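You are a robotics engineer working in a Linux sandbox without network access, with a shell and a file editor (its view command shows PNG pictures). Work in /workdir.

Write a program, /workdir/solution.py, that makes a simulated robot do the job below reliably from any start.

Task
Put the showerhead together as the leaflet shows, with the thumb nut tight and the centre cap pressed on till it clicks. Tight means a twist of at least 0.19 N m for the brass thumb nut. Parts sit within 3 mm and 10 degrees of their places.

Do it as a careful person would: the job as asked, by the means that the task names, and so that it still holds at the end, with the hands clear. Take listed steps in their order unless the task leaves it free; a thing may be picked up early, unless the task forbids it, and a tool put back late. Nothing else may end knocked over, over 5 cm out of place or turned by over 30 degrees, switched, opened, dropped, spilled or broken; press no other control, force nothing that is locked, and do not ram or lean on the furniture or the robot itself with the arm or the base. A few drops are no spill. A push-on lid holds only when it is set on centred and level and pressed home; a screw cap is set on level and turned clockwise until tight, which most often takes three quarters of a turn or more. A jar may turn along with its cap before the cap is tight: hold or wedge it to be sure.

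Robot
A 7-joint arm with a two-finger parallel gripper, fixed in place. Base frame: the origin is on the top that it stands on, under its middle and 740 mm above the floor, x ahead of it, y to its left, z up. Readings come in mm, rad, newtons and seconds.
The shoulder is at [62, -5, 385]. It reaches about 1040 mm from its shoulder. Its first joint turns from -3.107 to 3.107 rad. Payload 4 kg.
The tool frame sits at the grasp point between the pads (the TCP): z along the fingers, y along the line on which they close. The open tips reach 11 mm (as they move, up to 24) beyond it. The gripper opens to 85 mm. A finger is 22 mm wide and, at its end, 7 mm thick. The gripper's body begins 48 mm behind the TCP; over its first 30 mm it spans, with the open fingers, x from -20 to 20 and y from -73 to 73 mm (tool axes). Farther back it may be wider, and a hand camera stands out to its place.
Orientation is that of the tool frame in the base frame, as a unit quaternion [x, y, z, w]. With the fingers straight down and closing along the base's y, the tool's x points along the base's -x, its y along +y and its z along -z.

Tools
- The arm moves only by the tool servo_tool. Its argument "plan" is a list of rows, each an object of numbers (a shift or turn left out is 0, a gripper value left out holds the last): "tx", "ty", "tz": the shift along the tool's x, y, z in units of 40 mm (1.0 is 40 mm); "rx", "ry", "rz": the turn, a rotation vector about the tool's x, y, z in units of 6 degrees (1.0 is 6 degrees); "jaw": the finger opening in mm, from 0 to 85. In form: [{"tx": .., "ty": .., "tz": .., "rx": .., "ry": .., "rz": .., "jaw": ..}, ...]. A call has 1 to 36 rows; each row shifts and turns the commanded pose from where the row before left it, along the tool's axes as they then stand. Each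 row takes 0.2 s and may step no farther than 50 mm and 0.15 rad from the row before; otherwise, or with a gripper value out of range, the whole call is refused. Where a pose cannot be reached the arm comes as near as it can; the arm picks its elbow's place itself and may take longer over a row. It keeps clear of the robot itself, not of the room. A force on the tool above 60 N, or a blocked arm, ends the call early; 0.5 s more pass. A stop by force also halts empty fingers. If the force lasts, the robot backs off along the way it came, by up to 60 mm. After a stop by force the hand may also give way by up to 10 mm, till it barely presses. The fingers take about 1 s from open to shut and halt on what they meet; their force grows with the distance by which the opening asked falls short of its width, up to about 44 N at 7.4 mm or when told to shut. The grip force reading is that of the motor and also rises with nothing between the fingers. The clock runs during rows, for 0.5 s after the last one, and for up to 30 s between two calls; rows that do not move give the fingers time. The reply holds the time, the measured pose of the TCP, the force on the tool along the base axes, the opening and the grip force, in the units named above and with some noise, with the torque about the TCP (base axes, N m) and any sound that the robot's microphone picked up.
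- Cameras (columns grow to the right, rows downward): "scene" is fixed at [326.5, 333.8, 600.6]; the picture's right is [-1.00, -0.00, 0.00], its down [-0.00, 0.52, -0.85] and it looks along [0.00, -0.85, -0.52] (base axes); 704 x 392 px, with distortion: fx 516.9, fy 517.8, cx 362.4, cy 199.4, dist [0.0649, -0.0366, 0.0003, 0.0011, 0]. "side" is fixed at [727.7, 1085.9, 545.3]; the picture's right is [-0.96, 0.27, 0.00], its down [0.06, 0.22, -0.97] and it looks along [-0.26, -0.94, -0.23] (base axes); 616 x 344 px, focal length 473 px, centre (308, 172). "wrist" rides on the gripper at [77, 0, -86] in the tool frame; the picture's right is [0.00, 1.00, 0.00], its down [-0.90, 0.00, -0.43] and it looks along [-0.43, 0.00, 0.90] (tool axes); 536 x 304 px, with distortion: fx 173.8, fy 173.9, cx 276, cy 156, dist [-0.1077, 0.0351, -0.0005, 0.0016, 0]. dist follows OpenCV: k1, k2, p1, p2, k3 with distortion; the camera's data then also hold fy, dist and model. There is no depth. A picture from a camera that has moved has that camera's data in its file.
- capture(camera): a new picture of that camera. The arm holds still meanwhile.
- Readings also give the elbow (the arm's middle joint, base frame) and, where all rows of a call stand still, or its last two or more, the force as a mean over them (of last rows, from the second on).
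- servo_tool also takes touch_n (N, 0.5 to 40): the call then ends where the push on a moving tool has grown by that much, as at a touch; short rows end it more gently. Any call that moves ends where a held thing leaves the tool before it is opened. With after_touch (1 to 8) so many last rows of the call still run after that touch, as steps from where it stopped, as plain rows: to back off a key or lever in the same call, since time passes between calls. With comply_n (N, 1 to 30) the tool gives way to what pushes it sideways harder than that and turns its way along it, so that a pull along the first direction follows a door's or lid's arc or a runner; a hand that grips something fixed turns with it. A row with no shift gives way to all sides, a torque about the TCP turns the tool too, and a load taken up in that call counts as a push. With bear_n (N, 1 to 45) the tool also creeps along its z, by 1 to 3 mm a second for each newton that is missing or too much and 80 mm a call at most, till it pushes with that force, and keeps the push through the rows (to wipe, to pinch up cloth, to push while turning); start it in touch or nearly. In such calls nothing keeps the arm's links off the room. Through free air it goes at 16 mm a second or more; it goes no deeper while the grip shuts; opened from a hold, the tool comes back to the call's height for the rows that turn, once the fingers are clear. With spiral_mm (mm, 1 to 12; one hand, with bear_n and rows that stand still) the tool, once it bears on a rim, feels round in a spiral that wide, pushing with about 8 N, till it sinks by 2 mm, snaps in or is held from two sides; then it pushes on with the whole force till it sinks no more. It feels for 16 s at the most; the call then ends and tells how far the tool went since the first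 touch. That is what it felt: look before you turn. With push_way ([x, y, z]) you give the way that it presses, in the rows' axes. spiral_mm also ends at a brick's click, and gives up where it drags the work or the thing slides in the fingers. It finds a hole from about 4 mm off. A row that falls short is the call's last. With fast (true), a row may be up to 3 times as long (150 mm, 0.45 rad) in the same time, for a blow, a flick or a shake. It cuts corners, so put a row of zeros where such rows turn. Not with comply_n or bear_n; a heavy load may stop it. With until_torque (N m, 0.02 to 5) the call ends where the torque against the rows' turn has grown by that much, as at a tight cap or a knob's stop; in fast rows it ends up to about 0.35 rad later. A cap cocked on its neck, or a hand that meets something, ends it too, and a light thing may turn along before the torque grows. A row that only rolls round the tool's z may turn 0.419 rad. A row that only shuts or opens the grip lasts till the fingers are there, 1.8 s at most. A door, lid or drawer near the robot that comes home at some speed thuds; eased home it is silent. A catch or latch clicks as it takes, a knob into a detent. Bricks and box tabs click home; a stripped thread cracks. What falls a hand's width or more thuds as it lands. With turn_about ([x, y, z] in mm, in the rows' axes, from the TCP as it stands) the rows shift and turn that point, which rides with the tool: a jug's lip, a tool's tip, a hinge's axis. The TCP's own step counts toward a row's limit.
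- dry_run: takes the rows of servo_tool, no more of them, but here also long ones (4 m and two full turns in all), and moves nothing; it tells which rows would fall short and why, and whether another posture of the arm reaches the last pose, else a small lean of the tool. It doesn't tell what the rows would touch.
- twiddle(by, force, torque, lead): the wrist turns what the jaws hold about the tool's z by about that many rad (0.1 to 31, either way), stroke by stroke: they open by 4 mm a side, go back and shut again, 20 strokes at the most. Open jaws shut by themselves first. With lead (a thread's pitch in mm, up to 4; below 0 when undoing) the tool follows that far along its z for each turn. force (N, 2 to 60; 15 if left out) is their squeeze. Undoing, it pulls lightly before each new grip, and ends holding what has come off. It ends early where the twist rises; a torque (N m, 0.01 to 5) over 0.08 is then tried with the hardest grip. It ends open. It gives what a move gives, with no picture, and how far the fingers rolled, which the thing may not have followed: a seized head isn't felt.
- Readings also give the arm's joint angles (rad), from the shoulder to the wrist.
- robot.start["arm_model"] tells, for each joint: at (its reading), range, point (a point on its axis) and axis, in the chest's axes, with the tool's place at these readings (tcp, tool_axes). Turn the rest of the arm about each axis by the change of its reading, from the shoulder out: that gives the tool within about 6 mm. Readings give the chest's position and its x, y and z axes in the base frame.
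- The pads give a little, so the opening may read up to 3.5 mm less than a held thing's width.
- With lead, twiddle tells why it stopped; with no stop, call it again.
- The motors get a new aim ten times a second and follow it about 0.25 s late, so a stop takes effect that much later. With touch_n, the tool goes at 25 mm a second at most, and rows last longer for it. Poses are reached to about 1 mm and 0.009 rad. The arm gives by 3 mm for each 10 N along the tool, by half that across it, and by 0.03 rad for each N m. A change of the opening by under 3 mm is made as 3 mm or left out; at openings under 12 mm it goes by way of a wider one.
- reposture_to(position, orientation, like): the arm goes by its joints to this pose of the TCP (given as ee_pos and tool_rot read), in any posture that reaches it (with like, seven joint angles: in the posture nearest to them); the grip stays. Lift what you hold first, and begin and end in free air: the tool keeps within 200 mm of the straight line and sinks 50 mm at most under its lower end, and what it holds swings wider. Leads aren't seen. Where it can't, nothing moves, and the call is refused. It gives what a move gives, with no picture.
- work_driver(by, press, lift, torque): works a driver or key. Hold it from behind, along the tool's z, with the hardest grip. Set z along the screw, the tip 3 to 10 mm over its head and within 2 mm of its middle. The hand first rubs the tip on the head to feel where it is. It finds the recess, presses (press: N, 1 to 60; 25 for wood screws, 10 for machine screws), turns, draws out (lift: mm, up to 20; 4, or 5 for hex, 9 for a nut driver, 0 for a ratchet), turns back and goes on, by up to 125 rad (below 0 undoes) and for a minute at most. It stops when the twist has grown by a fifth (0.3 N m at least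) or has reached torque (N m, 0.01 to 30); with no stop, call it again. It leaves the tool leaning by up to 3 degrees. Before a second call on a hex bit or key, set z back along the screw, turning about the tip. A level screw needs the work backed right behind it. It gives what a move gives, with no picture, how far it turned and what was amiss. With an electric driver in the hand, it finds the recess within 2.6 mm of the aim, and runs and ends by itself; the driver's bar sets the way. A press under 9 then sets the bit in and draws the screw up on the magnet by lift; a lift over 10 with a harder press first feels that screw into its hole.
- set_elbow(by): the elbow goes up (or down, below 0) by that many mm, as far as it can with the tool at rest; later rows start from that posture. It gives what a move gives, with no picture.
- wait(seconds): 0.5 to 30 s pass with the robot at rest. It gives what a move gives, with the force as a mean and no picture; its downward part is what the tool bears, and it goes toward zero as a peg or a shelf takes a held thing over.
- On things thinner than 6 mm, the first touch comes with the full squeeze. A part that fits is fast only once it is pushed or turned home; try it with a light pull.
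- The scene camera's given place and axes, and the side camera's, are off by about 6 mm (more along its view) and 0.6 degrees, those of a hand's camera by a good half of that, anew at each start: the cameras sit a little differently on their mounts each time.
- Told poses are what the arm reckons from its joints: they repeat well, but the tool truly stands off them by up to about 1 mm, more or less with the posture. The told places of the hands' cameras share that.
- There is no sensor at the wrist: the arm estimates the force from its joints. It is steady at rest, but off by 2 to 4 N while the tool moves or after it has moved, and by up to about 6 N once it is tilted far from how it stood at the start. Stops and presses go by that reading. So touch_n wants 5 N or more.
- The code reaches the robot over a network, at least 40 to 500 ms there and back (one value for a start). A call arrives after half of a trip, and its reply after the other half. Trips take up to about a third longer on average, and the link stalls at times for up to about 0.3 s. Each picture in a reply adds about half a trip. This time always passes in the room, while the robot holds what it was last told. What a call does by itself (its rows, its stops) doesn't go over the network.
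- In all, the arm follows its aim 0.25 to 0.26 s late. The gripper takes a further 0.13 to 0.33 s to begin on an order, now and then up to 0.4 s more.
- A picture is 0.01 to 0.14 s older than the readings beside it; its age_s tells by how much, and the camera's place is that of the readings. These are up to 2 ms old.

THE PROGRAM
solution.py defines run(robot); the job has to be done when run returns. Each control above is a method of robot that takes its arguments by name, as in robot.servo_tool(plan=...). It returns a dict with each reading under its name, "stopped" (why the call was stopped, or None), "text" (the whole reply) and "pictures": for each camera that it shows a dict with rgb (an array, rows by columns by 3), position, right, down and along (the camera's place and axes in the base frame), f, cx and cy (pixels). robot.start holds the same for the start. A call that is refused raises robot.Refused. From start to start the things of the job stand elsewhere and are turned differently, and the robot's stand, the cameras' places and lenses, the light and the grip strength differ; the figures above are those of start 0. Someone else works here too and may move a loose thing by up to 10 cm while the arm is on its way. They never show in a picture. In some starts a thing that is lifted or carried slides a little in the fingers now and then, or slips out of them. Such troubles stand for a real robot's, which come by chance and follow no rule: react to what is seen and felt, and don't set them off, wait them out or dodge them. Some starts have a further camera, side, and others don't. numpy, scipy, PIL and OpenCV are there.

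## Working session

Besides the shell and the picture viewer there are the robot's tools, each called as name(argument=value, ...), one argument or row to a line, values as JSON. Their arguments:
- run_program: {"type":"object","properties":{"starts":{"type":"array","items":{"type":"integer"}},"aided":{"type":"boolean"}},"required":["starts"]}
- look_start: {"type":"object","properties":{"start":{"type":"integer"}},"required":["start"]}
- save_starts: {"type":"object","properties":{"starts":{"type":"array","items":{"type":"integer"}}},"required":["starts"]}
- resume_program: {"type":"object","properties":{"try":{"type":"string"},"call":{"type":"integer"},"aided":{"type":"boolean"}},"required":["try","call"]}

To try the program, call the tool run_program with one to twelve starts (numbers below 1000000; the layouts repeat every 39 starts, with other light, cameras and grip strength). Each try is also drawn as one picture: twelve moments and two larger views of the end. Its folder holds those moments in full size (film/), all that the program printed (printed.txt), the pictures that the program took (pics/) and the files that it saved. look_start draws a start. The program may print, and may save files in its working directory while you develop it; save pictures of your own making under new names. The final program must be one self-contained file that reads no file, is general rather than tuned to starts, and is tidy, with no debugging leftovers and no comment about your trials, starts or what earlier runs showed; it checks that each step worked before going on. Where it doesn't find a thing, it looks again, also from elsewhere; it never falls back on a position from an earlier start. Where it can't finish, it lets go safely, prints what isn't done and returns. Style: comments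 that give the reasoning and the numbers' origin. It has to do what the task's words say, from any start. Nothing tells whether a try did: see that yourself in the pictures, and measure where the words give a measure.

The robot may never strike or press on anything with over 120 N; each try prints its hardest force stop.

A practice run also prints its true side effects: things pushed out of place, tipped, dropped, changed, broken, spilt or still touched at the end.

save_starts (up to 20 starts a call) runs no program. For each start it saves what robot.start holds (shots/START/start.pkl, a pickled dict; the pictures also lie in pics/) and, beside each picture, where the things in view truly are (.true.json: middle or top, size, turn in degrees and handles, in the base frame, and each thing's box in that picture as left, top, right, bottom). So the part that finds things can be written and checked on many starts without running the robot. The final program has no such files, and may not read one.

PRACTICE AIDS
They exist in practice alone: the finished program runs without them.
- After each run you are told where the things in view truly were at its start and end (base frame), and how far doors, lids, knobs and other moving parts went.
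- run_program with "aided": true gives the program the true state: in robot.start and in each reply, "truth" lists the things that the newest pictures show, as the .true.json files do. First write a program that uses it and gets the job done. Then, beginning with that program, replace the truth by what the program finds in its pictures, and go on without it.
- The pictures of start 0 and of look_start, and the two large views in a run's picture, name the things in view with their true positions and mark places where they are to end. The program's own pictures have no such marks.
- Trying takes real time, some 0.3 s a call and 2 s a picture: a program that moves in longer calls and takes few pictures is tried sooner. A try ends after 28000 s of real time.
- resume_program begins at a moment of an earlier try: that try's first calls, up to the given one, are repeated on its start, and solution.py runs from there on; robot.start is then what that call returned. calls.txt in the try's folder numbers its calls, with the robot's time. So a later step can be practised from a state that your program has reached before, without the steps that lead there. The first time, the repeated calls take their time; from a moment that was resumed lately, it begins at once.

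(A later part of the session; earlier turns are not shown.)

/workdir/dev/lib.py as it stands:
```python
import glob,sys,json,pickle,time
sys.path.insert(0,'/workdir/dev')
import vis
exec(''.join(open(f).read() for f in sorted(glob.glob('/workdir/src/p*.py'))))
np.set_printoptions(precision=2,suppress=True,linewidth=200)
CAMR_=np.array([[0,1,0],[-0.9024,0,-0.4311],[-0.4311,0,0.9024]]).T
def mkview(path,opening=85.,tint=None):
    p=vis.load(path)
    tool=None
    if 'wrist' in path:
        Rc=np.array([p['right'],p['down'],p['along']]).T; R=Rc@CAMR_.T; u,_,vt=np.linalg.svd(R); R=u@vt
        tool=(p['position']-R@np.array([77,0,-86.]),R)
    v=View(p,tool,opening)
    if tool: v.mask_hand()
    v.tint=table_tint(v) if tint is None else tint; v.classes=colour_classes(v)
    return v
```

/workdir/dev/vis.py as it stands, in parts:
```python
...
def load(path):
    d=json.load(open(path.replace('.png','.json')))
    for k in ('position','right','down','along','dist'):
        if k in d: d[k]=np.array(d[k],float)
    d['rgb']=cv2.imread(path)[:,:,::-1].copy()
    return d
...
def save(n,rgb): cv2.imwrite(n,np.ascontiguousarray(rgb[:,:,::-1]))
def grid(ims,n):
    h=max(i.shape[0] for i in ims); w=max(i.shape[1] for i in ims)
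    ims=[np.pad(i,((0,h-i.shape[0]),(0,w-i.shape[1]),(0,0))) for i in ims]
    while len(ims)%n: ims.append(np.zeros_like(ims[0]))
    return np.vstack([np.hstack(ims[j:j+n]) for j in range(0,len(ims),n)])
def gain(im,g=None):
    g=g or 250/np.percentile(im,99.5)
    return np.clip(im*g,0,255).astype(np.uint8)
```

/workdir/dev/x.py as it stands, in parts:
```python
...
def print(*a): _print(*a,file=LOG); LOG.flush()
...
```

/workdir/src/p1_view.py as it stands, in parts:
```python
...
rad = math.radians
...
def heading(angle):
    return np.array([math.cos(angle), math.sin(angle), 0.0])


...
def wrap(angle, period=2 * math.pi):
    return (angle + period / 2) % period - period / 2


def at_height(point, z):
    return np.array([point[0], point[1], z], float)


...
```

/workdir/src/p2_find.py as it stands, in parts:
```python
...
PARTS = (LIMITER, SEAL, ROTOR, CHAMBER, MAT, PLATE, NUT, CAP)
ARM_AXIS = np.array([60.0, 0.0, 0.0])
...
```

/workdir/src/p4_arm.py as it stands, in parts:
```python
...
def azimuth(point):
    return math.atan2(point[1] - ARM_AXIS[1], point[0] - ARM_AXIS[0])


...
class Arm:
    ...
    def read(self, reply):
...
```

View /workdir/dev/a.png

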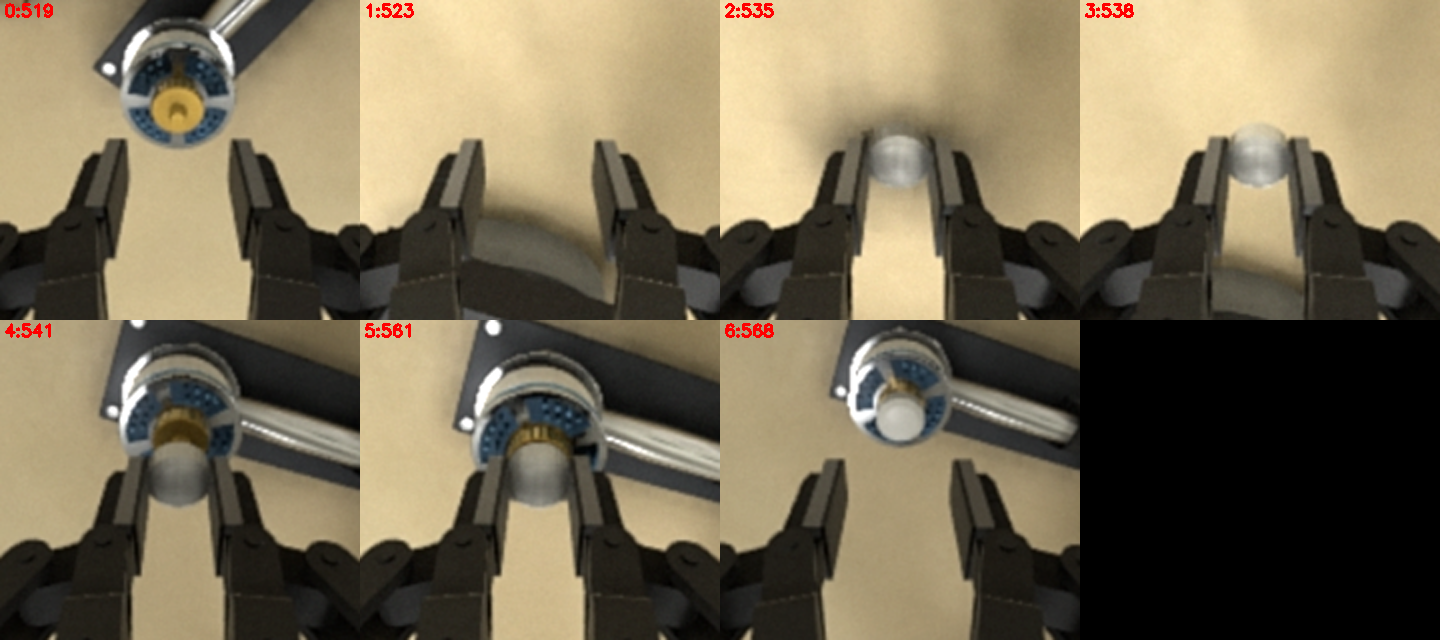

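```bash
cd /workdir; cat dev/e4.py; cat dev/t1.py; cat > dev/lay.py <<'E'
exec(open('/workdir/dev/lib.py').read())
bodies=pickle.load(open('/workdir/dev/bodies.pkl','rb'))
def things(s):
    T={}
    for f in glob.glob(f'/workdir/shots/{s}/pics/*.true.json'):
        for t in json.load(open(f))['things']: T[t['name']]=t
    return T
if __name__=='__main__':
  print(type(bodies), bodies[0])
  for s in range(39):
    T=things(s); b=bodies[s]
    B=np.array([b[0],b[1],0.]); 
    L=T.get('leaflet')
    out=f'{s:2d} B r{np.linalg.norm(B-ARM_AXIS):4.0f} az{math.degrees(azimuth(B)):5.0f} rel{math.degrees(wrap(b[2]-azimuth(B))):5.0f} |'
    if L:
        y=rad(L['yaw']); fr=np.array([math.sin(y),-math.cos(y),0]); al=heading(y); c=at_height(L['centre'],0)+96*fr
        out+=f' L r{np.linalg.norm(c-ARM_AXIS):4.0f} B({(B-c)@al:4.0f},{(B-c)@fr:4.0f}) |'
    for p in PARTS:
        t=[v for k,v in T.items() if p.name in k]
        if not t: out+=' ---'; continue
        P=at_height(t[0]['centre'],0)
        out+=f' {p.name.split()[-1][:3]} r{np.linalg.norm(P-ARM_AXIS):3.0f}'
        if L:
            u,v=(P-c)@al,(P-c)@fr
            d=math.hypot(max(abs(u)-210,0),max(v,0,-v-193))
            if d<150: out+=f'({u:.0f},{v:.0f})'
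    print(out)
E
python3 dev/lay.py
```

```text
def cam_over(c,z,yaw,lean=0.):
    R=tool_axes(yaw,lean); o=R@CAMERA
    return Pose(np.array([c[0]-o[0],c[1]-o[1],z]),yaw,lean)
def run(robot):
    a=Arm(robot)
    v=a.view_of(robot.start['pictures']['scene'],'scene')
    _,B,by=spot_body(v,ARM_AXIS,950)[0]
    parts={p:spot_part(v,p,ARM_AXIS,950) for p in PARTS}
    az=azimuth(B); log=[]
    def shot(tag):
        w=a.look(); w.classes=None; log.append((tag,w)); say(a,tag); print(a.reply['joint angles'])
    a.go(Pose(at_height(a.point,330),a.pose.yaw,0))
    a.go(cam_over(B,330,az)); 
    w=a.look(); _,B,by=spot_body(w,B,150)[0]; print(B,by); shot('survey')
    for dy,back,z,lean in [(0,77,200,0),(0,60,130,0),(-90,60,130,0),(-90,0,130,0),(0,0,130,0),(90,0,130,0),(90,60,130,0),(0,10,135,25),(0,-10,125,-15)]:
        y=az+rad(dy)
        a.go(Pose(at_height(B-back*heading(y),z),y,rad(lean))); shot('body')
    for p in PARTS:
        if not parts[p]: continue
        c=parts[p][0][1]; y=azimuth(c)
        for lean in (0,10,-10,20,-20,30,35):
            g=cam_over(c,120,y,rad(lean))
            if reachable(g): break
        else: continue
        if np.linalg.norm(g.point[:2]-ARM_AXIS[:2])<260: continue
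        a.go(g); shot(p.name)
    keep('log',dict(B=B,by=by,views=[(t,dict(w.__dict__,rgb=w.rgb.astype(np.uint8),free=None)) for t,w in log]))
exec(open('/workdir/dev/lib.py').read())
tiles=[]; bodies={}
for i in range(39):
    t0=time.time()
    v=mkview(f'shots/{i}/pics/000_scene.png'); tr=json.load(open(f'shots/{i}/pics/000_scene.true.json'))['things']
    s=''
    for part,t in list(zip(PARTS,tr))[5:6]:
        f=spot_part(v,part,ARM_AXIS,950)
        d=[np.linalg.norm(p[:2]-t['centre'][:2]) for _,p in f]
        s+=' | '+' '.join(f"{sc:.2f}{'' if dd<35 else 'X'}" for (sc,_),dd in zip(f,d))
    b=spot_body(v,ARM_AXIS,950)
    print(i,s,'B',[(round(sc,2),int(p[0]),int(p[1]),round(math.degrees(y))) for sc,p,y in b[:2]],round(time.time()-t0,1))
    if b:
        sc,p,y=b[0]; bodies[i]=(p,y)
        tiles.append(vis.plane(vis.load(f'shots/{i}/pics/000_scene.png'),p+73*heading(y),heading(y),heading(y+math.pi/2),150,60,1.5))
vis.save('dev/a.png',vis.grid(tiles,7)); pickle.dump(bodies,open('dev/bodies.pkl','wb'))
<class 'dict'> (array([ 210., -430.,   12.]), 3.3161256313323975)Traceback (most recent call last):
  File "/workdir/dev/lay.py", line 12, in <module>
    B=np.array([b[0],b[1],0.]);
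ValueError: setting an array element with a sequence. The requested array has an inhomogeneous shape after 1 dimensions. The detected shape was (3,) + inhomogeneous part.
```

```bash
cd /workdir; sed -i 's/T=things(s); b=bodies\[s\]/T=things(s); b=[*bodies[s][0][:2],bodies[s][1]]/' dev/lay.py; python3 dev/lay.py
```

```text
<class 'dict'> (array([ 210., -430.,   12.]), 3.3161256313323975)
 0 B r 455 az  -71 rel  -99 | lim r540 sea r575 rot r457 cha r309 mat r653 pla r731 nut r257 cap r334
 1 B r 524 az  -55 rel -115 | lim r770 sea r643 rot r589 cha r422 mat r719 pla r796 nut r407 cap r382
 2 B r 589 az  -74 rel  -96 | lim r491 sea r726 rot r395 cha r462 mat r759 pla r798 nut r509 cap r397
 3 B r 527 az  -60 rel -110 | lim r570 sea r634 rot r748 cha r258 mat r701 pla r770 nut r387 cap r477
 4 B r 533 az  -60 rel -110 | L r 630 B( -19, 278) | lim r428 sea r672 rot r696 cha r481 mat r749 pla r827 nut r394 cap r318
 5 B r 535 az  -60 rel -110 | L r 612 B( -93, 275) | lim r734 sea r715 rot r630(-76,54) cha r414 mat r791 pla r867 nut r394 cap r548
 6 B r 438 az  -63 rel -102 | L r 630 B( 136, 245) | lim r388 sea r545 rot r411 cha r278 mat r616 pla r688 nut r316 cap r452
 7 B r 560 az  -70 rel -100 | lim r365 sea r720 rot r636 cha r395 mat r797 pla r875 nut r438 cap r322
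 8 B r 522 az  -54 rel -116 | lim r720 sea r652 rot r739 cha r409 mat r725 pla r799 nut r391 cap r362
 9 B r 429 az  -56 rel -114 | L r 492 B(-151, 261) | lim r271 sea r598 rot r499(-129,95) cha r182 mat r663 pla r730 nut r306 cap r351
10 B r 533 az  -60 rel -110 | L r 682 B( -32, 251) | lim r609 sea r649 rot r481 cha r401 mat r727 pla r804(-277,134) nut r367 cap r405
11 B r 424 az  -78 rel  -92 | L r 655 B(  79, 241) | lim r407 sea r618(-76,123) rot r547 cha r275 mat r657 pla r701 nut r542(46,108) cap r336
12 B r 529 az  -22 rel -103 | L r 726 B(  89, 246) | lim r431 sea r669 rot r615 cha r621(45,124) mat r745 pla r822 nut r459 cap r499(242,67)
13 B r 542 az   24 rel   31 | lim r689 sea r457 rot r458 cha r865 mat r422 pla r399 nut r641 cap r629
14 B r 561 az   11 rel -136 | lim r424 sea r686 rot r547 cha r553 mat r738 pla r794 nut r554 cap r487
15 B r 502 az  -67 rel -103 | L r 587 B( -72, 231) | lim r385 sea r626 rot r545 cha r401(172,104) mat r705 pla r783 nut r349 cap r583(-72,78)
16 B r 418 az  -65 rel -105 | L r 565 B(  28, 217) | lim r635 sea r583(-95,98) rot r643 cha r299 mat r651(-173,100) pla r720(-251,102) nut r290 cap r268
17 B r 524 az  -61 rel -109 | lim r691 sea r657 rot r409 cha r285 mat r735 pla r812 nut r360 cap r514
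18 B r 545 az  -77 rel  -93 | lim r528 sea r668 rot r545 cha r397 mat r725 pla r784 nut r301 cap r458
19 B r 417 az  -56 rel -114 | L r 525 B(  26, 275) | lim r648 sea r588(-126,132) rot r790 cha r365 mat r636 pla r690 nut r297 cap r478
20 B r 472 az  -66 rel -104 | L r 643 B( -35, 297) | lim r508 sea r600 rot r541(14,120) cha r334 mat r675(-167,125) pla r752(-241,96) nut r374 cap r255
21 B r 393 az  -15 rel -110 | L r 552 B(  37, 240) | lim r494 sea r518 rot r513(-13,80) cha r207 mat r591 pla r666 nut r272 cap r310
22 B r 479 az  -74 rel  -96 | L r 649 B(  15, 290) | lim r582 sea r675(-133,142) rot r373 cha r415(201,132) mat r738 pla r804 nut r378 cap r309
23 B r 521 az  -56 rel -114 | lim r602 sea r673 rot r400 cha r257 mat r742 pla r812 nut r335 cap r332
24 B r 396 az   62 rel  -97 | L r 516 B( -63, 228) | lim r490 sea r542(-124,69) rot r796 cha r258 mat r606(-201,60) pla r673(-279,53) nut r463 cap r391
25 B r 523 az  -73 rel  -97 | lim r826 sea r658 rot r490 cha r349 mat r725 pla r796 nut r427 cap r446
26 B r 575 az  -69 rel -101 | lim r600 sea r666 rot r538 cha r430 mat r739 pla r812 nut r277 cap r432
27 B r 445 az  -61 rel -109 | L r 487 B(-150, 233) | lim r342 sea r602 rot r307 cha r256 mat r680 pla r757 nut r287 cap r255
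28 B r 439 az  -67 rel -103 | L r 648 B( 124, 228) | lim r357 sea r539 rot r366 cha r271 mat r616 pla r693 nut r530(92,76) cap r509(137,47)
29 B r 383 az  -66 rel -104 | lim r490 sea r577 rot r472 cha r379 mat r644 pla r713 nut r269 cap r294
30 B r 517 az   73 rel   27 | lim r661 sea r415 rot r464 cha r565 mat r354 pla r301 nut r800 cap r792
31 B r 527 az  -60 rel -110 | lim r387 sea r649 rot r651 cha r403 mat r693 pla r743 nut r551 cap r388
32 B r 568 az  -70 rel -100 | L r 687 B( -19, 209) | lim r425 sea r720(-122,89) rot r554 cha r431 mat r772(-197,109) pla r828(-272,128) nut r334 cap r469
33 B r 545 az  -75 rel  -95 | L r 683 B( -67, 215) | lim r646 sea r697(-155,90) rot r734 cha r566 mat r764(-230,67) pla r834(-305,44) nut r386 cap r434
34 B r 427 az   21 rel -146 | lim r528 sea r535 rot r795 cha r356 mat r598 pla r665 nut r477 cap r252
35 B r 549 az  -75 rel  -95 | lim r430 sea r706 rot r541 cha r459 mat r784 pla r862 nut r430 cap r389
36 B r 480 az  -76 rel  -94 | L r 656 B(  65, 186) | lim r833(-282,68) sea r637(-61,93) rot r363 cha r498 mat r707(-138,77) pla r778(-214,62) nut r393 cap r509(319,-4)
37 B r 514 az  -19 rel   74 | L r 301 B( 243, 162) | lim r358 sea r389(117,106) rot r747 cha r520 mat r318(47,141) pla r252 nut r654 cap r664(359,-77)
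38 B r 519 az  -71 rel  -99 | L r 644 B( -53, 267) | lim r383 sea r712(-185,108) rot r507 cha r388 mat r786(-262,91) pla r860(-337,74) nut r319 cap r497(153,69)
```

```bash
cd /workdir; python3 - <<'E'
import sys; sys.path.insert(0,'dev')
import vis,cv2
ims=[]
for s in (1,3,7,13,14,25,30,34,36,37,9,24):
    im=vis.gain(vis.load(f'shots/{s}/pics/000_scene.png')['rgb']); im=cv2.resize(im,(528,294),interpolation=cv2.INTER_AREA); cv2.putText(im,str(s),(4,20),0,.7,(255,0,0),2); ims.append(im)
vis.save('dev/a.png',vis.grid(ims,3))
E
```

```text
(no output)
```

View /workdir/dev/a.png

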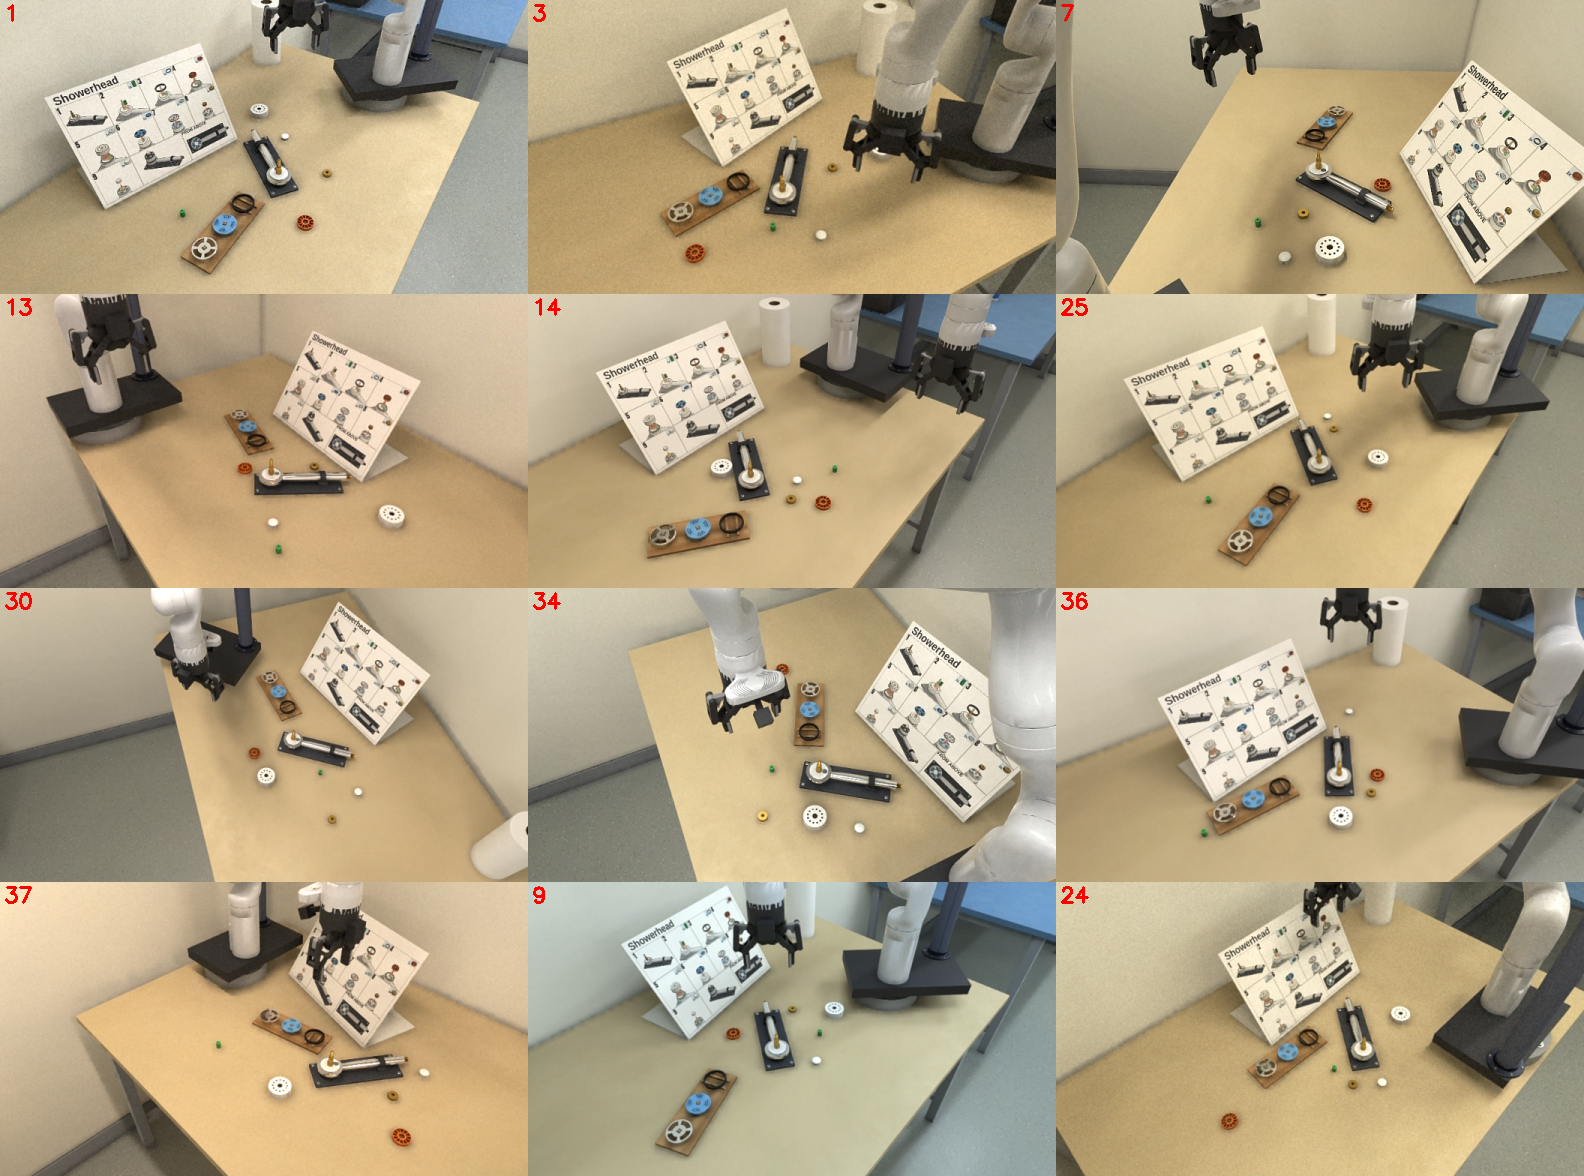

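```bash
cd /workdir; sed -n 1,20p dev/ba.py; cat dev/t2.py; cat dev/t3.py; python3 - <<'E'
import pickle,numpy as np
for s in range(0,39,2):
    d=pickle.load(open(f'shots/{s}/start.pkl','rb')); print(s,d['ee_pos'],d['tool_rot'],d['joint angles'],d['elbow'],d['chest position'])
E
```

```text
exec(open('/workdir/dev/lib.py').read())
def loadlog(d):
    L=pickle.load(open(glob.glob(d+'/**/log.pkl',recursive=True)[0],'rb')); out=[]
    for t,dd in L['views']:
        v=View.__new__(View); v.__dict__.update(dd); v.rgb=v.rgb.astype(np.float32); v.free=np.ones(v.rgb.shape[:2],np.float32)
        if v.tool: v.mask_hand()
        out.append((t,v))
    L['views']=out; return L
D0=dict(x0=-44,x1=190,hw=39,pt=6,sx0=-36,sx1=182,sy=31,sr=4,sz=7,hx=16,hr=6.75,hz=41,r1=7.75,r2=6.25,r3=3.25,tip=89,tr=3,br=24.5,bz=41,oy=0,pb=0)
def hidden(P,eye):
    s=np.linspace(0.01,0.6,60)[None,:,None]; Q=P[:,None]+s*(eye-P[:,None]); r=np.hypot(Q[...,0],Q[...,1]); z=Q[...,2]; x=Q[...,0]; y=np.abs(Q[...,1])
    m=((r<37)&(z<38)&(z>P[:,None,2]+1))|((r<27)&(z<43)&(z>P[:,None,2]+3))|((r<8.2)&(z<55))|((r<7)&(z<75))|((r<4.5)&(z<91))|((x>20)&(x<235)&(y<15)&(z<39)&(z>P[:,None,2]+1))|((x>125)&(x<165)&(y<23)&(z<43))
    return m.any(1)
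def outl(eye,d):
    o=[]; x0,x1,hw=d['x0'],d['x1'],d['hw']
    for a,b,n,c in [((x0+3,hw),(x1-3,hw),(0,1,0),50),((x0+3,-hw),(x1-3,-hw),(0,-1,0),50),((x0,-hw+3),(x0,hw-3),(-1,0,0),20),((x1,-hw+3),(x1,hw-3),(1,0,0),14)]:
        n=np.array(n,float); z=d['pb'] if (eye[:2]-a)@n[:2]>0 else d['pt']
        o.append(('plate',line((a[0],a[1]+d['oy'],z),(b[0],b[1]+d['oy'],z),n,-LIGHT,c),True))
    for x in (d['sx0'],d['sx1']):
        for s in (-1,1): o.append(('screw',circle((x,s*d['sy']+d['oy'],d['sz']),d['sr'],LIGHT,12),True))
exec(open('/workdir/dev/ba.py').read().split("if __name__")[0])
def draw(v,outs,o,A,c,h,s=None):
    px=v.project(o); h=int(h); x0,y0=int(px[0])-h,int(px[1])-h; k=300/(2*h)
    M=np.array([[k,0,-(x0)*k],[0,k,-(y0)*k]]); im=cv2.warpAffine(vis.gain(v.rgb),M,(300,300),flags=cv2.INTER_CUBIC)
    for ol in outs:
        if len(ol.points):
            for p in v.project(o+ol.points@A.T): cv2.circle(im,(int((p[0]-x0)*k),int((p[1]-y0)*k)),1,(255,0,255),-1)
    return im
if __name__=='__main__':
  tiles=[]
  for s in (4,0,9,12,13,35):
    L=loadlog(f'runs/006_start{s}'); V=[v for t,v in L['views'] if t in('body','survey')]
    def place(x,V=V):
        for v in V: v.remount(x[3:])
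        return upright(x)
    f=fit_outlines(V[:1],cradle_outlines,upright,[*L['B'][:2],L['by']],[30,30,.2],[10,6,3,2])
    f=fit_outlines(V,body_outlines,place,[*f.values,0,0,0,0,0,0],[10,10,.1,3,3,4,.006,.006,.006],[7,5,3,2,2]); print(s,f)
    tr=json.load(open(f'shots/{s}/pics/000_scene.true.json'))['things']
    for t,v in L['views']:
        for p,T in zip(PARTS,tr):
            if p.name==t:
                v.remount(f.values[3:]); v.classes=colour_classes(v)
                c=spot_part(v,p,T['centre'],100)
                if not c: print('none',t); continue
                g=fit_part([v],p,at_height(c[0][1],p.rest),[10,10,.01]); g2=fit_part([v],p,g.values,[10,10,20])
                q=quarter_heading(v,p,g.values) if p in(MAT,PLATE) else None
                print('  ',t[-6:].rjust(6),[round(x[0],2) for x in c],g.values[:2]-T['centre'][:2],round(g.share,2),round(g.error,2),'| z',(g2.values-g.values)[2].round(1),round(g2.error,2),q and (round(math.degrees(wrap(q[0]-rad(T['yaw']),math.pi/2)),1),round(q[1],2)) or '')
                if s in(0,12,13): tiles.append(draw(v,part_outlines(p,v.position-g.values),g.values,np.eye(3),None,p.radius*1.2+8))
  vis.save('dev/a.png',cv2.resize(vis.grid(tiles,8),None,fx=.75,fy=.75,interpolation=cv2.INTER_AREA))
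exec(open('/workdir/dev/ba.py').read().split("if __name__")[0])
for s in (4,0,9,12,13,35):
    L=loadlog(f'runs/006_start{s}'); tr=json.load(open(f'shots/{s}/pics/000_scene.true.json'))['things']
    V=[v for t,v in L['views'] if t in('body','survey')]
    def place(x,V=V):
        for v in V: v.remount(x[3:])
        return upright(x)
    f=fit_outlines(V[:1],cradle_outlines,upright,[*L['B'][:2],L['by']],[30,30,.2],[10,6,3,2])
    f=fit_outlines(V,body_outlines,place,[*f.values,0,0,0,0,0,0],[10,10,.1,3,3,4,.006,.006,.006],[7,5,3,2,2])
    if s==4: print(list(f.values.round(5)))
    v=dict(L['views'])['seal']; v.remount(f.values[3:])
    g=fit_part([v],SEAL,[*tr[1]['centre'][:2],16],[10,10,.01]); g2=fit_part([v],SEAL,g.values,[10,10,10])
    C=log_colour(v.rgb); tab=np.median(C[np.hypot(*(C[...,:2]-v.tint).transpose(2,0,1))<0.05],0)
    print(s,g.share,g.error,g2.values[2],[ (np.median(v.sample(C,v.project(circle(g.values+8*UP,r,0).points)),0)-tab) for r in (18,27,35)])
0 [476.3, -108.6, 328.3] [0.0, 1.0, 0.0, 0.0] [0.408, 0.482, 0.984, 1.696, -0.428, 1.196, -2.456] [246.9, 72.1, 755.0] [-0.0, 0.1, 384.8]
2 [-171.0, -426.9, 347.0] [0.0, 1.0, 0.0, 0.0] [-2.026, 0.464, 0.068, 1.445, -0.033, 1.234, -1.044] [-27.9, -167.2, 760.9] [0.0, 0.1, 384.8]
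4 [96.8, -449.5, 286.6] [0.0, 1.0, 0.0, 0.0] [-1.44, 0.452, 0.077, 1.677, -0.04, 1.012, -1.613] [79.1, -184.1, 763.0] [0.0, -0.0, 384.7]
6 [-75.6, -453.8, 335.1] [0.0, 1.0, 0.0, 0.0] [-1.806, 0.447, 0.089, 1.513, -0.042, 1.182, -1.241] [11.9, -175.9, 764.0] [0.1, 0.1, 384.8]
8 [456.8, -252.8, 341.4] [-0.001, 1.0, 0.001, -0.001] [-0.269, 0.454, 0.457, 1.52, -0.208, 1.216, -2.382] [239.0, -55.8, 761.8] [0.1, 0.1, 384.9]
10 [239.9, -487.9, 294.9] [-0.001, 1.0, -0.001, 0.0] [-1.147, 0.588, 0.122, 1.414, -0.075, 1.143, -1.861] [150.9, -215.1, 735.2] [0.0, 0.0, 384.8]
12 [547.0, -183.1, 318.7] [0.0, 1.0, 0.0, 0.0] [0.068, 0.642, 0.761, 1.388, -0.445, 1.285, -2.424] [316.0, 10.1, 719.0] [-0.1, -0.1, 384.8]
14 [328.0, 439.6, 284.9] [0.0, 1.0, 0.0, 0.0] [0.941, 0.595, -0.133, 1.442, 0.084, 1.11, 2.053] [203.2, 187.0, 734.0] [0.2, 0.0, 384.9]
16 [-11.1, -459.6, 339.5] [-0.001, 1.0, 0.0, 0.0] [-1.696, 0.426, 0.044, 1.532, -0.019, 1.183, -1.396] [33.2, -172.1, 768.2] [-0.1, -0.1, 384.9]
18 [290.4, -459.7, 302.5] [0.0, 1.0, -0.001, 0.0] [-1.073, 0.567, 0.059, 1.422, -0.035, 1.152, -2.005] [162.9, -201.1, 739.9] [0.0, -0.0, 384.8]
20 [-121.2, -443.0, 295.3] [-0.001, 1.0, 0.001, 0.0] [-1.927, 0.501, 0.054, 1.564, -0.03, 1.08, -1.152] [-16.3, -188.0, 754.0] [0.1, -0.1, 384.8]
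22 [-29.8, -459.3, 297.9] [-0.001, 1.0, -0.001, 0.0] [-1.688, 0.473, 0.119, 1.602, -0.063, 1.068, -1.318] [32.1, -191.1, 759.0] [-0.0, 0.1, 384.8]
24 [477.4, 260.3, 319.7] [0.001, 1.0, 0.0, 0.0] [0.284, 0.546, -0.435, 1.463, 0.237, 1.185, 2.386] [269.0, 55.1, 746.1] [0.0, 0.1, 384.8]
26 [436.2, -352.9, 295.8] [0.0, 1.0, 0.0, 0.0] [-0.689, 0.578, 0.11, 1.426, -0.066, 1.14, -2.332] [233.9, -150.9, 737.1] [-0.0, 0.1, 384.8]
28 [-95.4, -449.8, 382.7] [-0.001, 1.0, 0.0, 0.0] [-1.861, 0.417, 0.07, 1.4, -0.03, 1.325, -1.21] [5.9, -162.1, 768.8] [-0.0, -0.1, 384.7]
30 [356.8, 266.9, 327.5] [0.0, 1.0, 0.0, 0.0] [0.567, 0.307, -0.211, 1.766, 0.073, 1.075, 2.339] [169.0, 63.1, 786.0] [0.0, -0.2, 384.8]
32 [-67.3, -453.9, 318.3] [0.001, 1.0, 0.001, 0.0] [-1.784, 0.461, 0.094, 1.552, -0.047, 1.134, -1.253] [14.8, -181.9, 761.9] [0.1, 0.0, 384.6]
34 [455.5, 296.9, 342.7] [0.001, 1.0, 0.001, 0.0] [0.466, 0.508, -0.281, 1.412, 0.143, 1.239, 2.381] [243.9, 86.1, 752.9] [0.1, 0.0, 384.8]
36 [14.3, -459.5, 358.4] [-0.002, 1.0, 0.0, 0.0] [-1.635, 0.401, 0.058, 1.506, -0.024, 1.234, -1.443] [44.0, -163.9, 771.9] [-0.2, -0.1, 384.8]
38 [168.2, -427.9, 329.0] [0.0, 1.0, 0.0, 0.0] [-1.286, 0.384, 0.058, 1.635, -0.024, 1.122, -1.792] [99.1, -152.9, 775.1] [0.3, 0.2, 384.9]
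```

```bash
cd /workdir; ls; ls src dev runs; wc -l src/*.py dev/*.py; cat src/p1_view.py src/p2_find.py
```

```text
dev
pics
runs
shots
solution.py
src
start0
dev:
a.png
b.png
ba.py
base.py
bodies.pkl
col.py
dbg.py
e1.py
e2.py
e3.py
e4.py
e5.py
e6.py
e7.py
l.sh
lay.py
leaf.png
lib.py
m.py
m0.png
m12.png
m18.png
m6.png
mA.png
mounts.pkl
t1.py
t2.py
t3.py
vis.py
x.py

runs:
003_start4
004_start4
005_start4
006_start0
006_start12
006_start13
006_start35
006_start4
006_start9
007_start4
008_start4
009_start4
010_start4
011_start4
012_start4
013_start4
014_start4
015_start4
016_start4
017_start4
018_start4

src:
p1_view.py
p2_find.py
p3_fit.py
p3b_models.py
p4_arm.py
   99 src/p1_view.py
  137 src/p2_find.py
  105 src/p3_fit.py
   98 src/p3b_models.py
  103 src/p4_arm.py
   72 dev/ba.py
   50 dev/base.py
   29 dev/col.py
    9 dev/dbg.py
   27 dev/e1.py
   37 dev/e2.py
   21 dev/e3.py
   27 dev/e4.py
   15 dev/e5.py
   14 dev/e6.py
   16 dev/e7.py
   27 dev/lay.py
   16 dev/lib.py
   14 dev/m.py
   16 dev/t1.py
   29 dev/t2.py
   14 dev/t3.py
   37 dev/vis.py
   54 dev/x.py
 1066 total
import math
from collections import namedtuple

import cv2
import numpy as np
from scipy.optimize import least_squares
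from scipy.spatial.transform import Rotation

UP = np.array([0.0, 0.0, 1.0])
rad = math.radians


class Trouble(Exception):
    """A step that could not be done."""


def heading(angle):
    return np.array([math.cos(angle), math.sin(angle), 0.0])


def turn(vector):
    return Rotation.from_rotvec(vector).as_matrix()


def wrap(angle, period=2 * math.pi):
    return (angle + period / 2) % period - period / 2


def at_height(point, z):
    return np.array([point[0], point[1], z], float)


def tip_reach(opening):
    """How far the finger tips stand beyond the TCP: they swing on 57 mm links, 11 mm when open, 24 when shut."""
    return math.sqrt(57.1 ** 2 - (opening / 2 - 5.4) ** 2) - 32.7


def box_corners(xs, ys, zs):
    return np.array([[x, y, z] for x in xs for y in ys for z in zs], float)


class View:
    """A picture with its camera; for the wrist camera also the tool's pose and the pixels that the hand hides."""

    def __init__(self, picture, tool=None, opening=85.0):
        self.rgb = np.asarray(picture["rgb"], np.float32)
        self.focal = np.array([picture["f"], picture.get("fy", picture["f"])], float)
        self.centre = np.array([picture["cx"], picture["cy"]], float)
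        self.dist = np.array(picture.get("dist", np.zeros(5)), float)
        self.told_position = np.array(picture["position"], float)
        u, _, vt = np.linalg.svd(np.array([picture["right"], picture["down"], picture["along"]], float).T)
        self.told_axes = u @ vt
        self.tool, self.opening = tool, opening
        self.remount(np.zeros(6))
        self.free = np.ones(self.rgb.shape[:2], np.float32)
        self.tint = None

    def remount(self, mount):
        """Correct the told camera by a shift (mm) and a turn (rad), both in the camera's own axes."""
        self.position = self.told_position + self.told_axes @ mount[:3]
        self.axes = self.told_axes @ turn(mount[3:])

    def project(self, points):
        c = (np.asarray(points, float) - self.position) @ self.axes
        depth = np.maximum(c[..., 2], 1e-3)
        x, y = c[..., 0] / depth, c[..., 1] / depth
        k1, k2, p1, p2, k3 = self.dist
        r2 = x * x + y * y
        # The lens polynomial folds back outside the picture, so it is frozen there.
        q = np.minimum(r2, 4.0 if self.tool else 1.0)
        gain = 1 + q * (k1 + q * (k2 + q * k3))
        x, y = np.clip(x, -5, 5), np.clip(y, -5, 5)
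        xd = x * gain + 2 * p1 * x * y + p2 * (q + 2 * x * x)
        yd = y * gain + p1 * (q + 2 * y * y) + 2 * p2 * x * y
        return np.stack([xd, yd], -1) * self.focal + self.centre

    def mask_hand(self):
        """Mark what pads, links and palm cover, from boxes a little larger than they are."""
        origin, axes = self.tool
        half, tip = self.opening / 2, tip_reach(self.opening)
        boxes = [box_corners((-38, 38), (-42, 42), (-90, -62))]
        for side in (-1, 1):
            boxes.append(box_corners((-12, 12), (side * (half - 0.7), side * (half + 9)), (tip - 40, tip + 1)))
            boxes.append(box_corners((-15, 15), (side * (half + 5), side * (half + 18)), (tip - 40, tip - 18)))
            boxes.append(np.vstack([box_corners((-21, 21), (side * (half + 1), side * (half + 32)), (tip - 38,)),
                                    box_corners((-21, 21), (side * 4, side * 75), (-75,))]))
        for box in boxes:
            outline = cv2.convexHull(self.project(origin + box @ axes.T).astype(np.float32))
            cv2.fillConvexPoly(self.free, np.round(outline).astype(np.int32), 0.0)

    @staticmethod
    def sample(image, pixels):
        pixels = np.asarray(pixels, np.float32)
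        grid = pixels.reshape(-1, 1, 2) if pixels.ndim == 2 else pixels
        values = cv2.remap(image, grid[..., 0], grid[..., 1], cv2.INTER_LINEAR, borderValue=0)
        return values.reshape(pixels.shape[:-1] + image.shape[2:])

    def shows(self, pixels):
        return self.sample(self.free, pixels) > 0.99


# Sizes in mm, measured in close pictures. rest: height of the foot where the part is laid out.
Part = namedtuple("Part", "name radius height rest colour")
LIMITER = Part("flow limiter", 6.3, 19.0, 0.0, "green")
SEAL = Part("seal", 29.0, 8.0, 16.0, "black")
ROTOR = Part("rotor", 21.3, 10.0, 0.0, "orange")
CHAMBER = Part("spray chamber", 28.8, 21.0, 0.0, "white")
MAT = Part("nozzle mat", 28.7, 4.0, 20.0, "blue")
PLATE = Part("face plate", 28.9, 4.0, 20.0, "chrome")
NUT = Part("thumb nut", 12.2, 10.0, 0.0, "brass")
CAP = Part("centre cap", 11.8, 13.0, 0.0, "white")
PARTS = (LIMITER, SEAL, ROTOR, CHAMBER, MAT, PLATE, NUT, CAP)

ARM_AXIS = np.array([60.0, 0.0, 0.0])


def log_colour(rgb):
    """Redness, blueness and lightness as logarithms: a colour cast or a dimmer lamp only adds a constant."""
    logs = np.log(rgb + 4)
    return np.stack([logs[..., 0] - logs[..., 1], logs[..., 2] - logs[..., 1], np.log(rgb.mean(-1) + 4)], -1)


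def table_tint(view):
    """Redness and blueness of the table: the warmest of the colours that cover much of the picture."""
    colour = log_colour(cv2.blur(view.rgb, (5, 5)))[view.free > 0]
    colour = colour[colour[:, 2] > 3.8]
    counts, reds, blues = np.histogram2d(colour[:, 0], colour[:, 1], 60, [(-0.15, 0.45), (-0.65, -0.05)])
    counts = cv2.GaussianBlur(counts, (0, 0), 1.5)
    i, j = np.nonzero((counts == cv2.dilate(counts, np.ones((5, 5)))) & (counts > 0.12 * counts.max()))
    best = np.argmax(reds[i] - blues[j])
    return np.array([reds[i[best]], blues[j[best]]]) + 0.005


def ramp(value, low, high):
    return np.clip((value - low) / (high - low), 0, 1).astype(np.float32)


def colour_classes(view):
    """For each material, how much each pixel looks like it (0 to 1), judged against the table's colour."""
    colour = log_colour(cv2.GaussianBlur(view.rgb, (0, 0), 0.6))
    red, blue = colour[..., 0] - view.tint[0], colour[..., 1] - view.tint[1]
    table = ramp(np.hypot(red, blue), 0.13, 0.07) * view.free
    # The table's own lightness nearby, so that shadows and dark corners of the lens drop out.
    weight = cv2.blur(table, (61, 61)) + 1e-3
    mean = (colour[..., 2] * table).sum() / max(table.sum(), 1.0)
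    light = colour[..., 2] - (cv2.blur(colour[..., 2] * table, (61, 61)) + 1e-3 * mean) / weight
    neutral = ramp(blue - red, 0.12, 0.22) * ramp(blue - red, 0.7, 0.55)
    classes = {
        "table": table * ramp(light, -0.7, -0.45),
        "green": ramp(red, -0.25, -0.5) * ramp(blue, 0.15, 0.0),
        "orange": ramp(red, 0.25, 0.4),
        "brass": ramp(blue, -0.28, -0.42) * ramp(red, 0.38, 0.28) * ramp(red, -0.15, 0.0),
        "blue": ramp(blue - red, 0.5, 0.7) * ramp(light, -1.0, -0.7),
        "white": neutral * ramp(light, -0.1, 0.1),
        "chrome": ramp(blue - red, 0.0, 0.16) * ramp(blue - red, 0.7, 0.55) * ramp(light, -0.9, -0.5),
        "black": ramp(light, -0.85, -1.25),
        "slate": ramp(blue - red, 0.1, 0.25) * ramp(light, -0.5, -0.8),
        "oak": ramp(red, 0.05, 0.11) * ramp(red, 0.38, 0.28) * ramp(blue, -0.4, -0.28) * ramp(light, -1.5, -1.2),
    }
    return {name: image * view.free for name, image in classes.items()}


class Plan:
    """A picture laid out on a level plane, as a map with square cells."""

    def __init__(self, view, middle, half, z, cell):
        steps = np.arange(-half, half + 0.01, cell)
        x, y = np.meshgrid(middle[0] + steps, middle[1] + steps)
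        self.points = np.stack([x, y, np.full_like(x, z)], -1)
        self.pixels = view.project(self.points)
        self.view, self.cell = view, cell
        self.seen = view.sample(view.free, self.pixels)

    def of(self, name):
        return self.view.sample(self.view.classes[name], self.pixels)

    def mean(self, image, kernel):
        """Mean over the seen cells under a kernel; it fades where under half of them are seen."""
        kernel = (kernel / kernel.sum()).astype(np.float32)
        total = cv2.filter2D(image, -1, kernel, borderType=cv2.BORDER_CONSTANT)
        return total / np.maximum(cv2.filter2D(self.seen, -1, kernel, borderType=cv2.BORDER_CONSTANT), 0.55)

    def offsets(self, half):
        steps = np.arange(-int(half / self.cell) - 1, int(half / self.cell) + 2) * self.cell
        return np.meshgrid(steps, steps)

    def ring(self, image, inner, outer):
        distance = np.hypot(*self.offsets(outer))
        return self.mean(image, (distance >= inner) & (distance <= outer))

    def peaks(self, score, least, apart, most=4):
        score, found = score.copy(), []
        while len(found) < most and score.max() >= least:
            index = np.unravel_index(np.argmax(score), score.shape)
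            found.append((float(score[index]), self.points[index].copy(), index))
            score[np.linalg.norm(self.points - self.points[index], axis=-1) < apart] = 0
        return found


def spot_part(view, part, middle, half, foot=None):
    """Places (score, point) that look like the part, best first: its colour inside, table or rack around it.

    The surround is what tells a part from its picture on the leaflet, the nut from the post and the cap from the
    chamber."""
    foot = part.rest if foot is None else foot
    plan = Plan(view, middle, half, foot + 0.7 * part.height, 1.5 if half < 300 else 2.5)
    own, r = plan.of(part.colour), part.radius
    ground = np.minimum(plan.of("table") + plan.of("oak"), 1)
    if part is SEAL:
        inside = plan.ring(own, r - 4, r) * (1 - plan.ring(own, 0, r - 10)) * plan.ring(ground, 0, r - 10)
    elif part is PLATE:
        rim, hub, windows = plan.ring(own, r - 4, r), plan.ring(own, 7, 14), plan.ring(own, 17, 23)
        inside = np.minimum(rim, hub) * ramp(windows, 0.95, 0.65)
    else:
        inside = plan.ring(own, 0.3 * r, 0.9 * r)
    around = ramp(plan.ring(ground, r + 5, r + 14), 0.25, 0.7) * (1 - plan.ring(own, r + 4, r + 10))
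    return [(score, point) for score, point, _ in plan.peaks(inside * around, 0.25, 2 * r)]


def spot_body(view, middle, half):
    """Places (score, head's axis, handle's heading) of the body: a slate cradle, a bright handle, a brass post."""
    plan = Plan(view, middle, half, 12.0, 5.0)
    slate, table = plan.of("slate"), plan.of("table")
    x, y = plan.offsets(230)
    # The post is judged at its own height, since a slanting view shifts it far from the cradle.
    post = Plan(view, middle, half, 60.0, 5.0)
    head = ramp(post.ring(post.of("brass"), 0, 25), 0.0, 0.08) * (1 - plan.ring(table, 0, 30))
    best, best_yaw = np.zeros_like(slate), np.zeros_like(slate)
    for yaw in np.radians(np.arange(0, 360, 5)):
        along, across = x * math.cos(yaw) + y * math.sin(yaw), np.abs(y * math.cos(yaw) - x * math.sin(yaw))
        flanks = (along > 45) & (along < 185) & (across > 12) & (across < 38)
        outside = np.maximum(np.abs(along - 73) - 117, across - 39)
        score = plan.mean(slate, flanks) * plan.mean(table, (outside > 8) & (outside < 30)) * head
        best_yaw[score > best] = yaw
        best = np.maximum(best, score)
    return [(score, point, float(best_yaw[index])) for score, point, index in plan.peaks(best, 0.15, 100)]
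```

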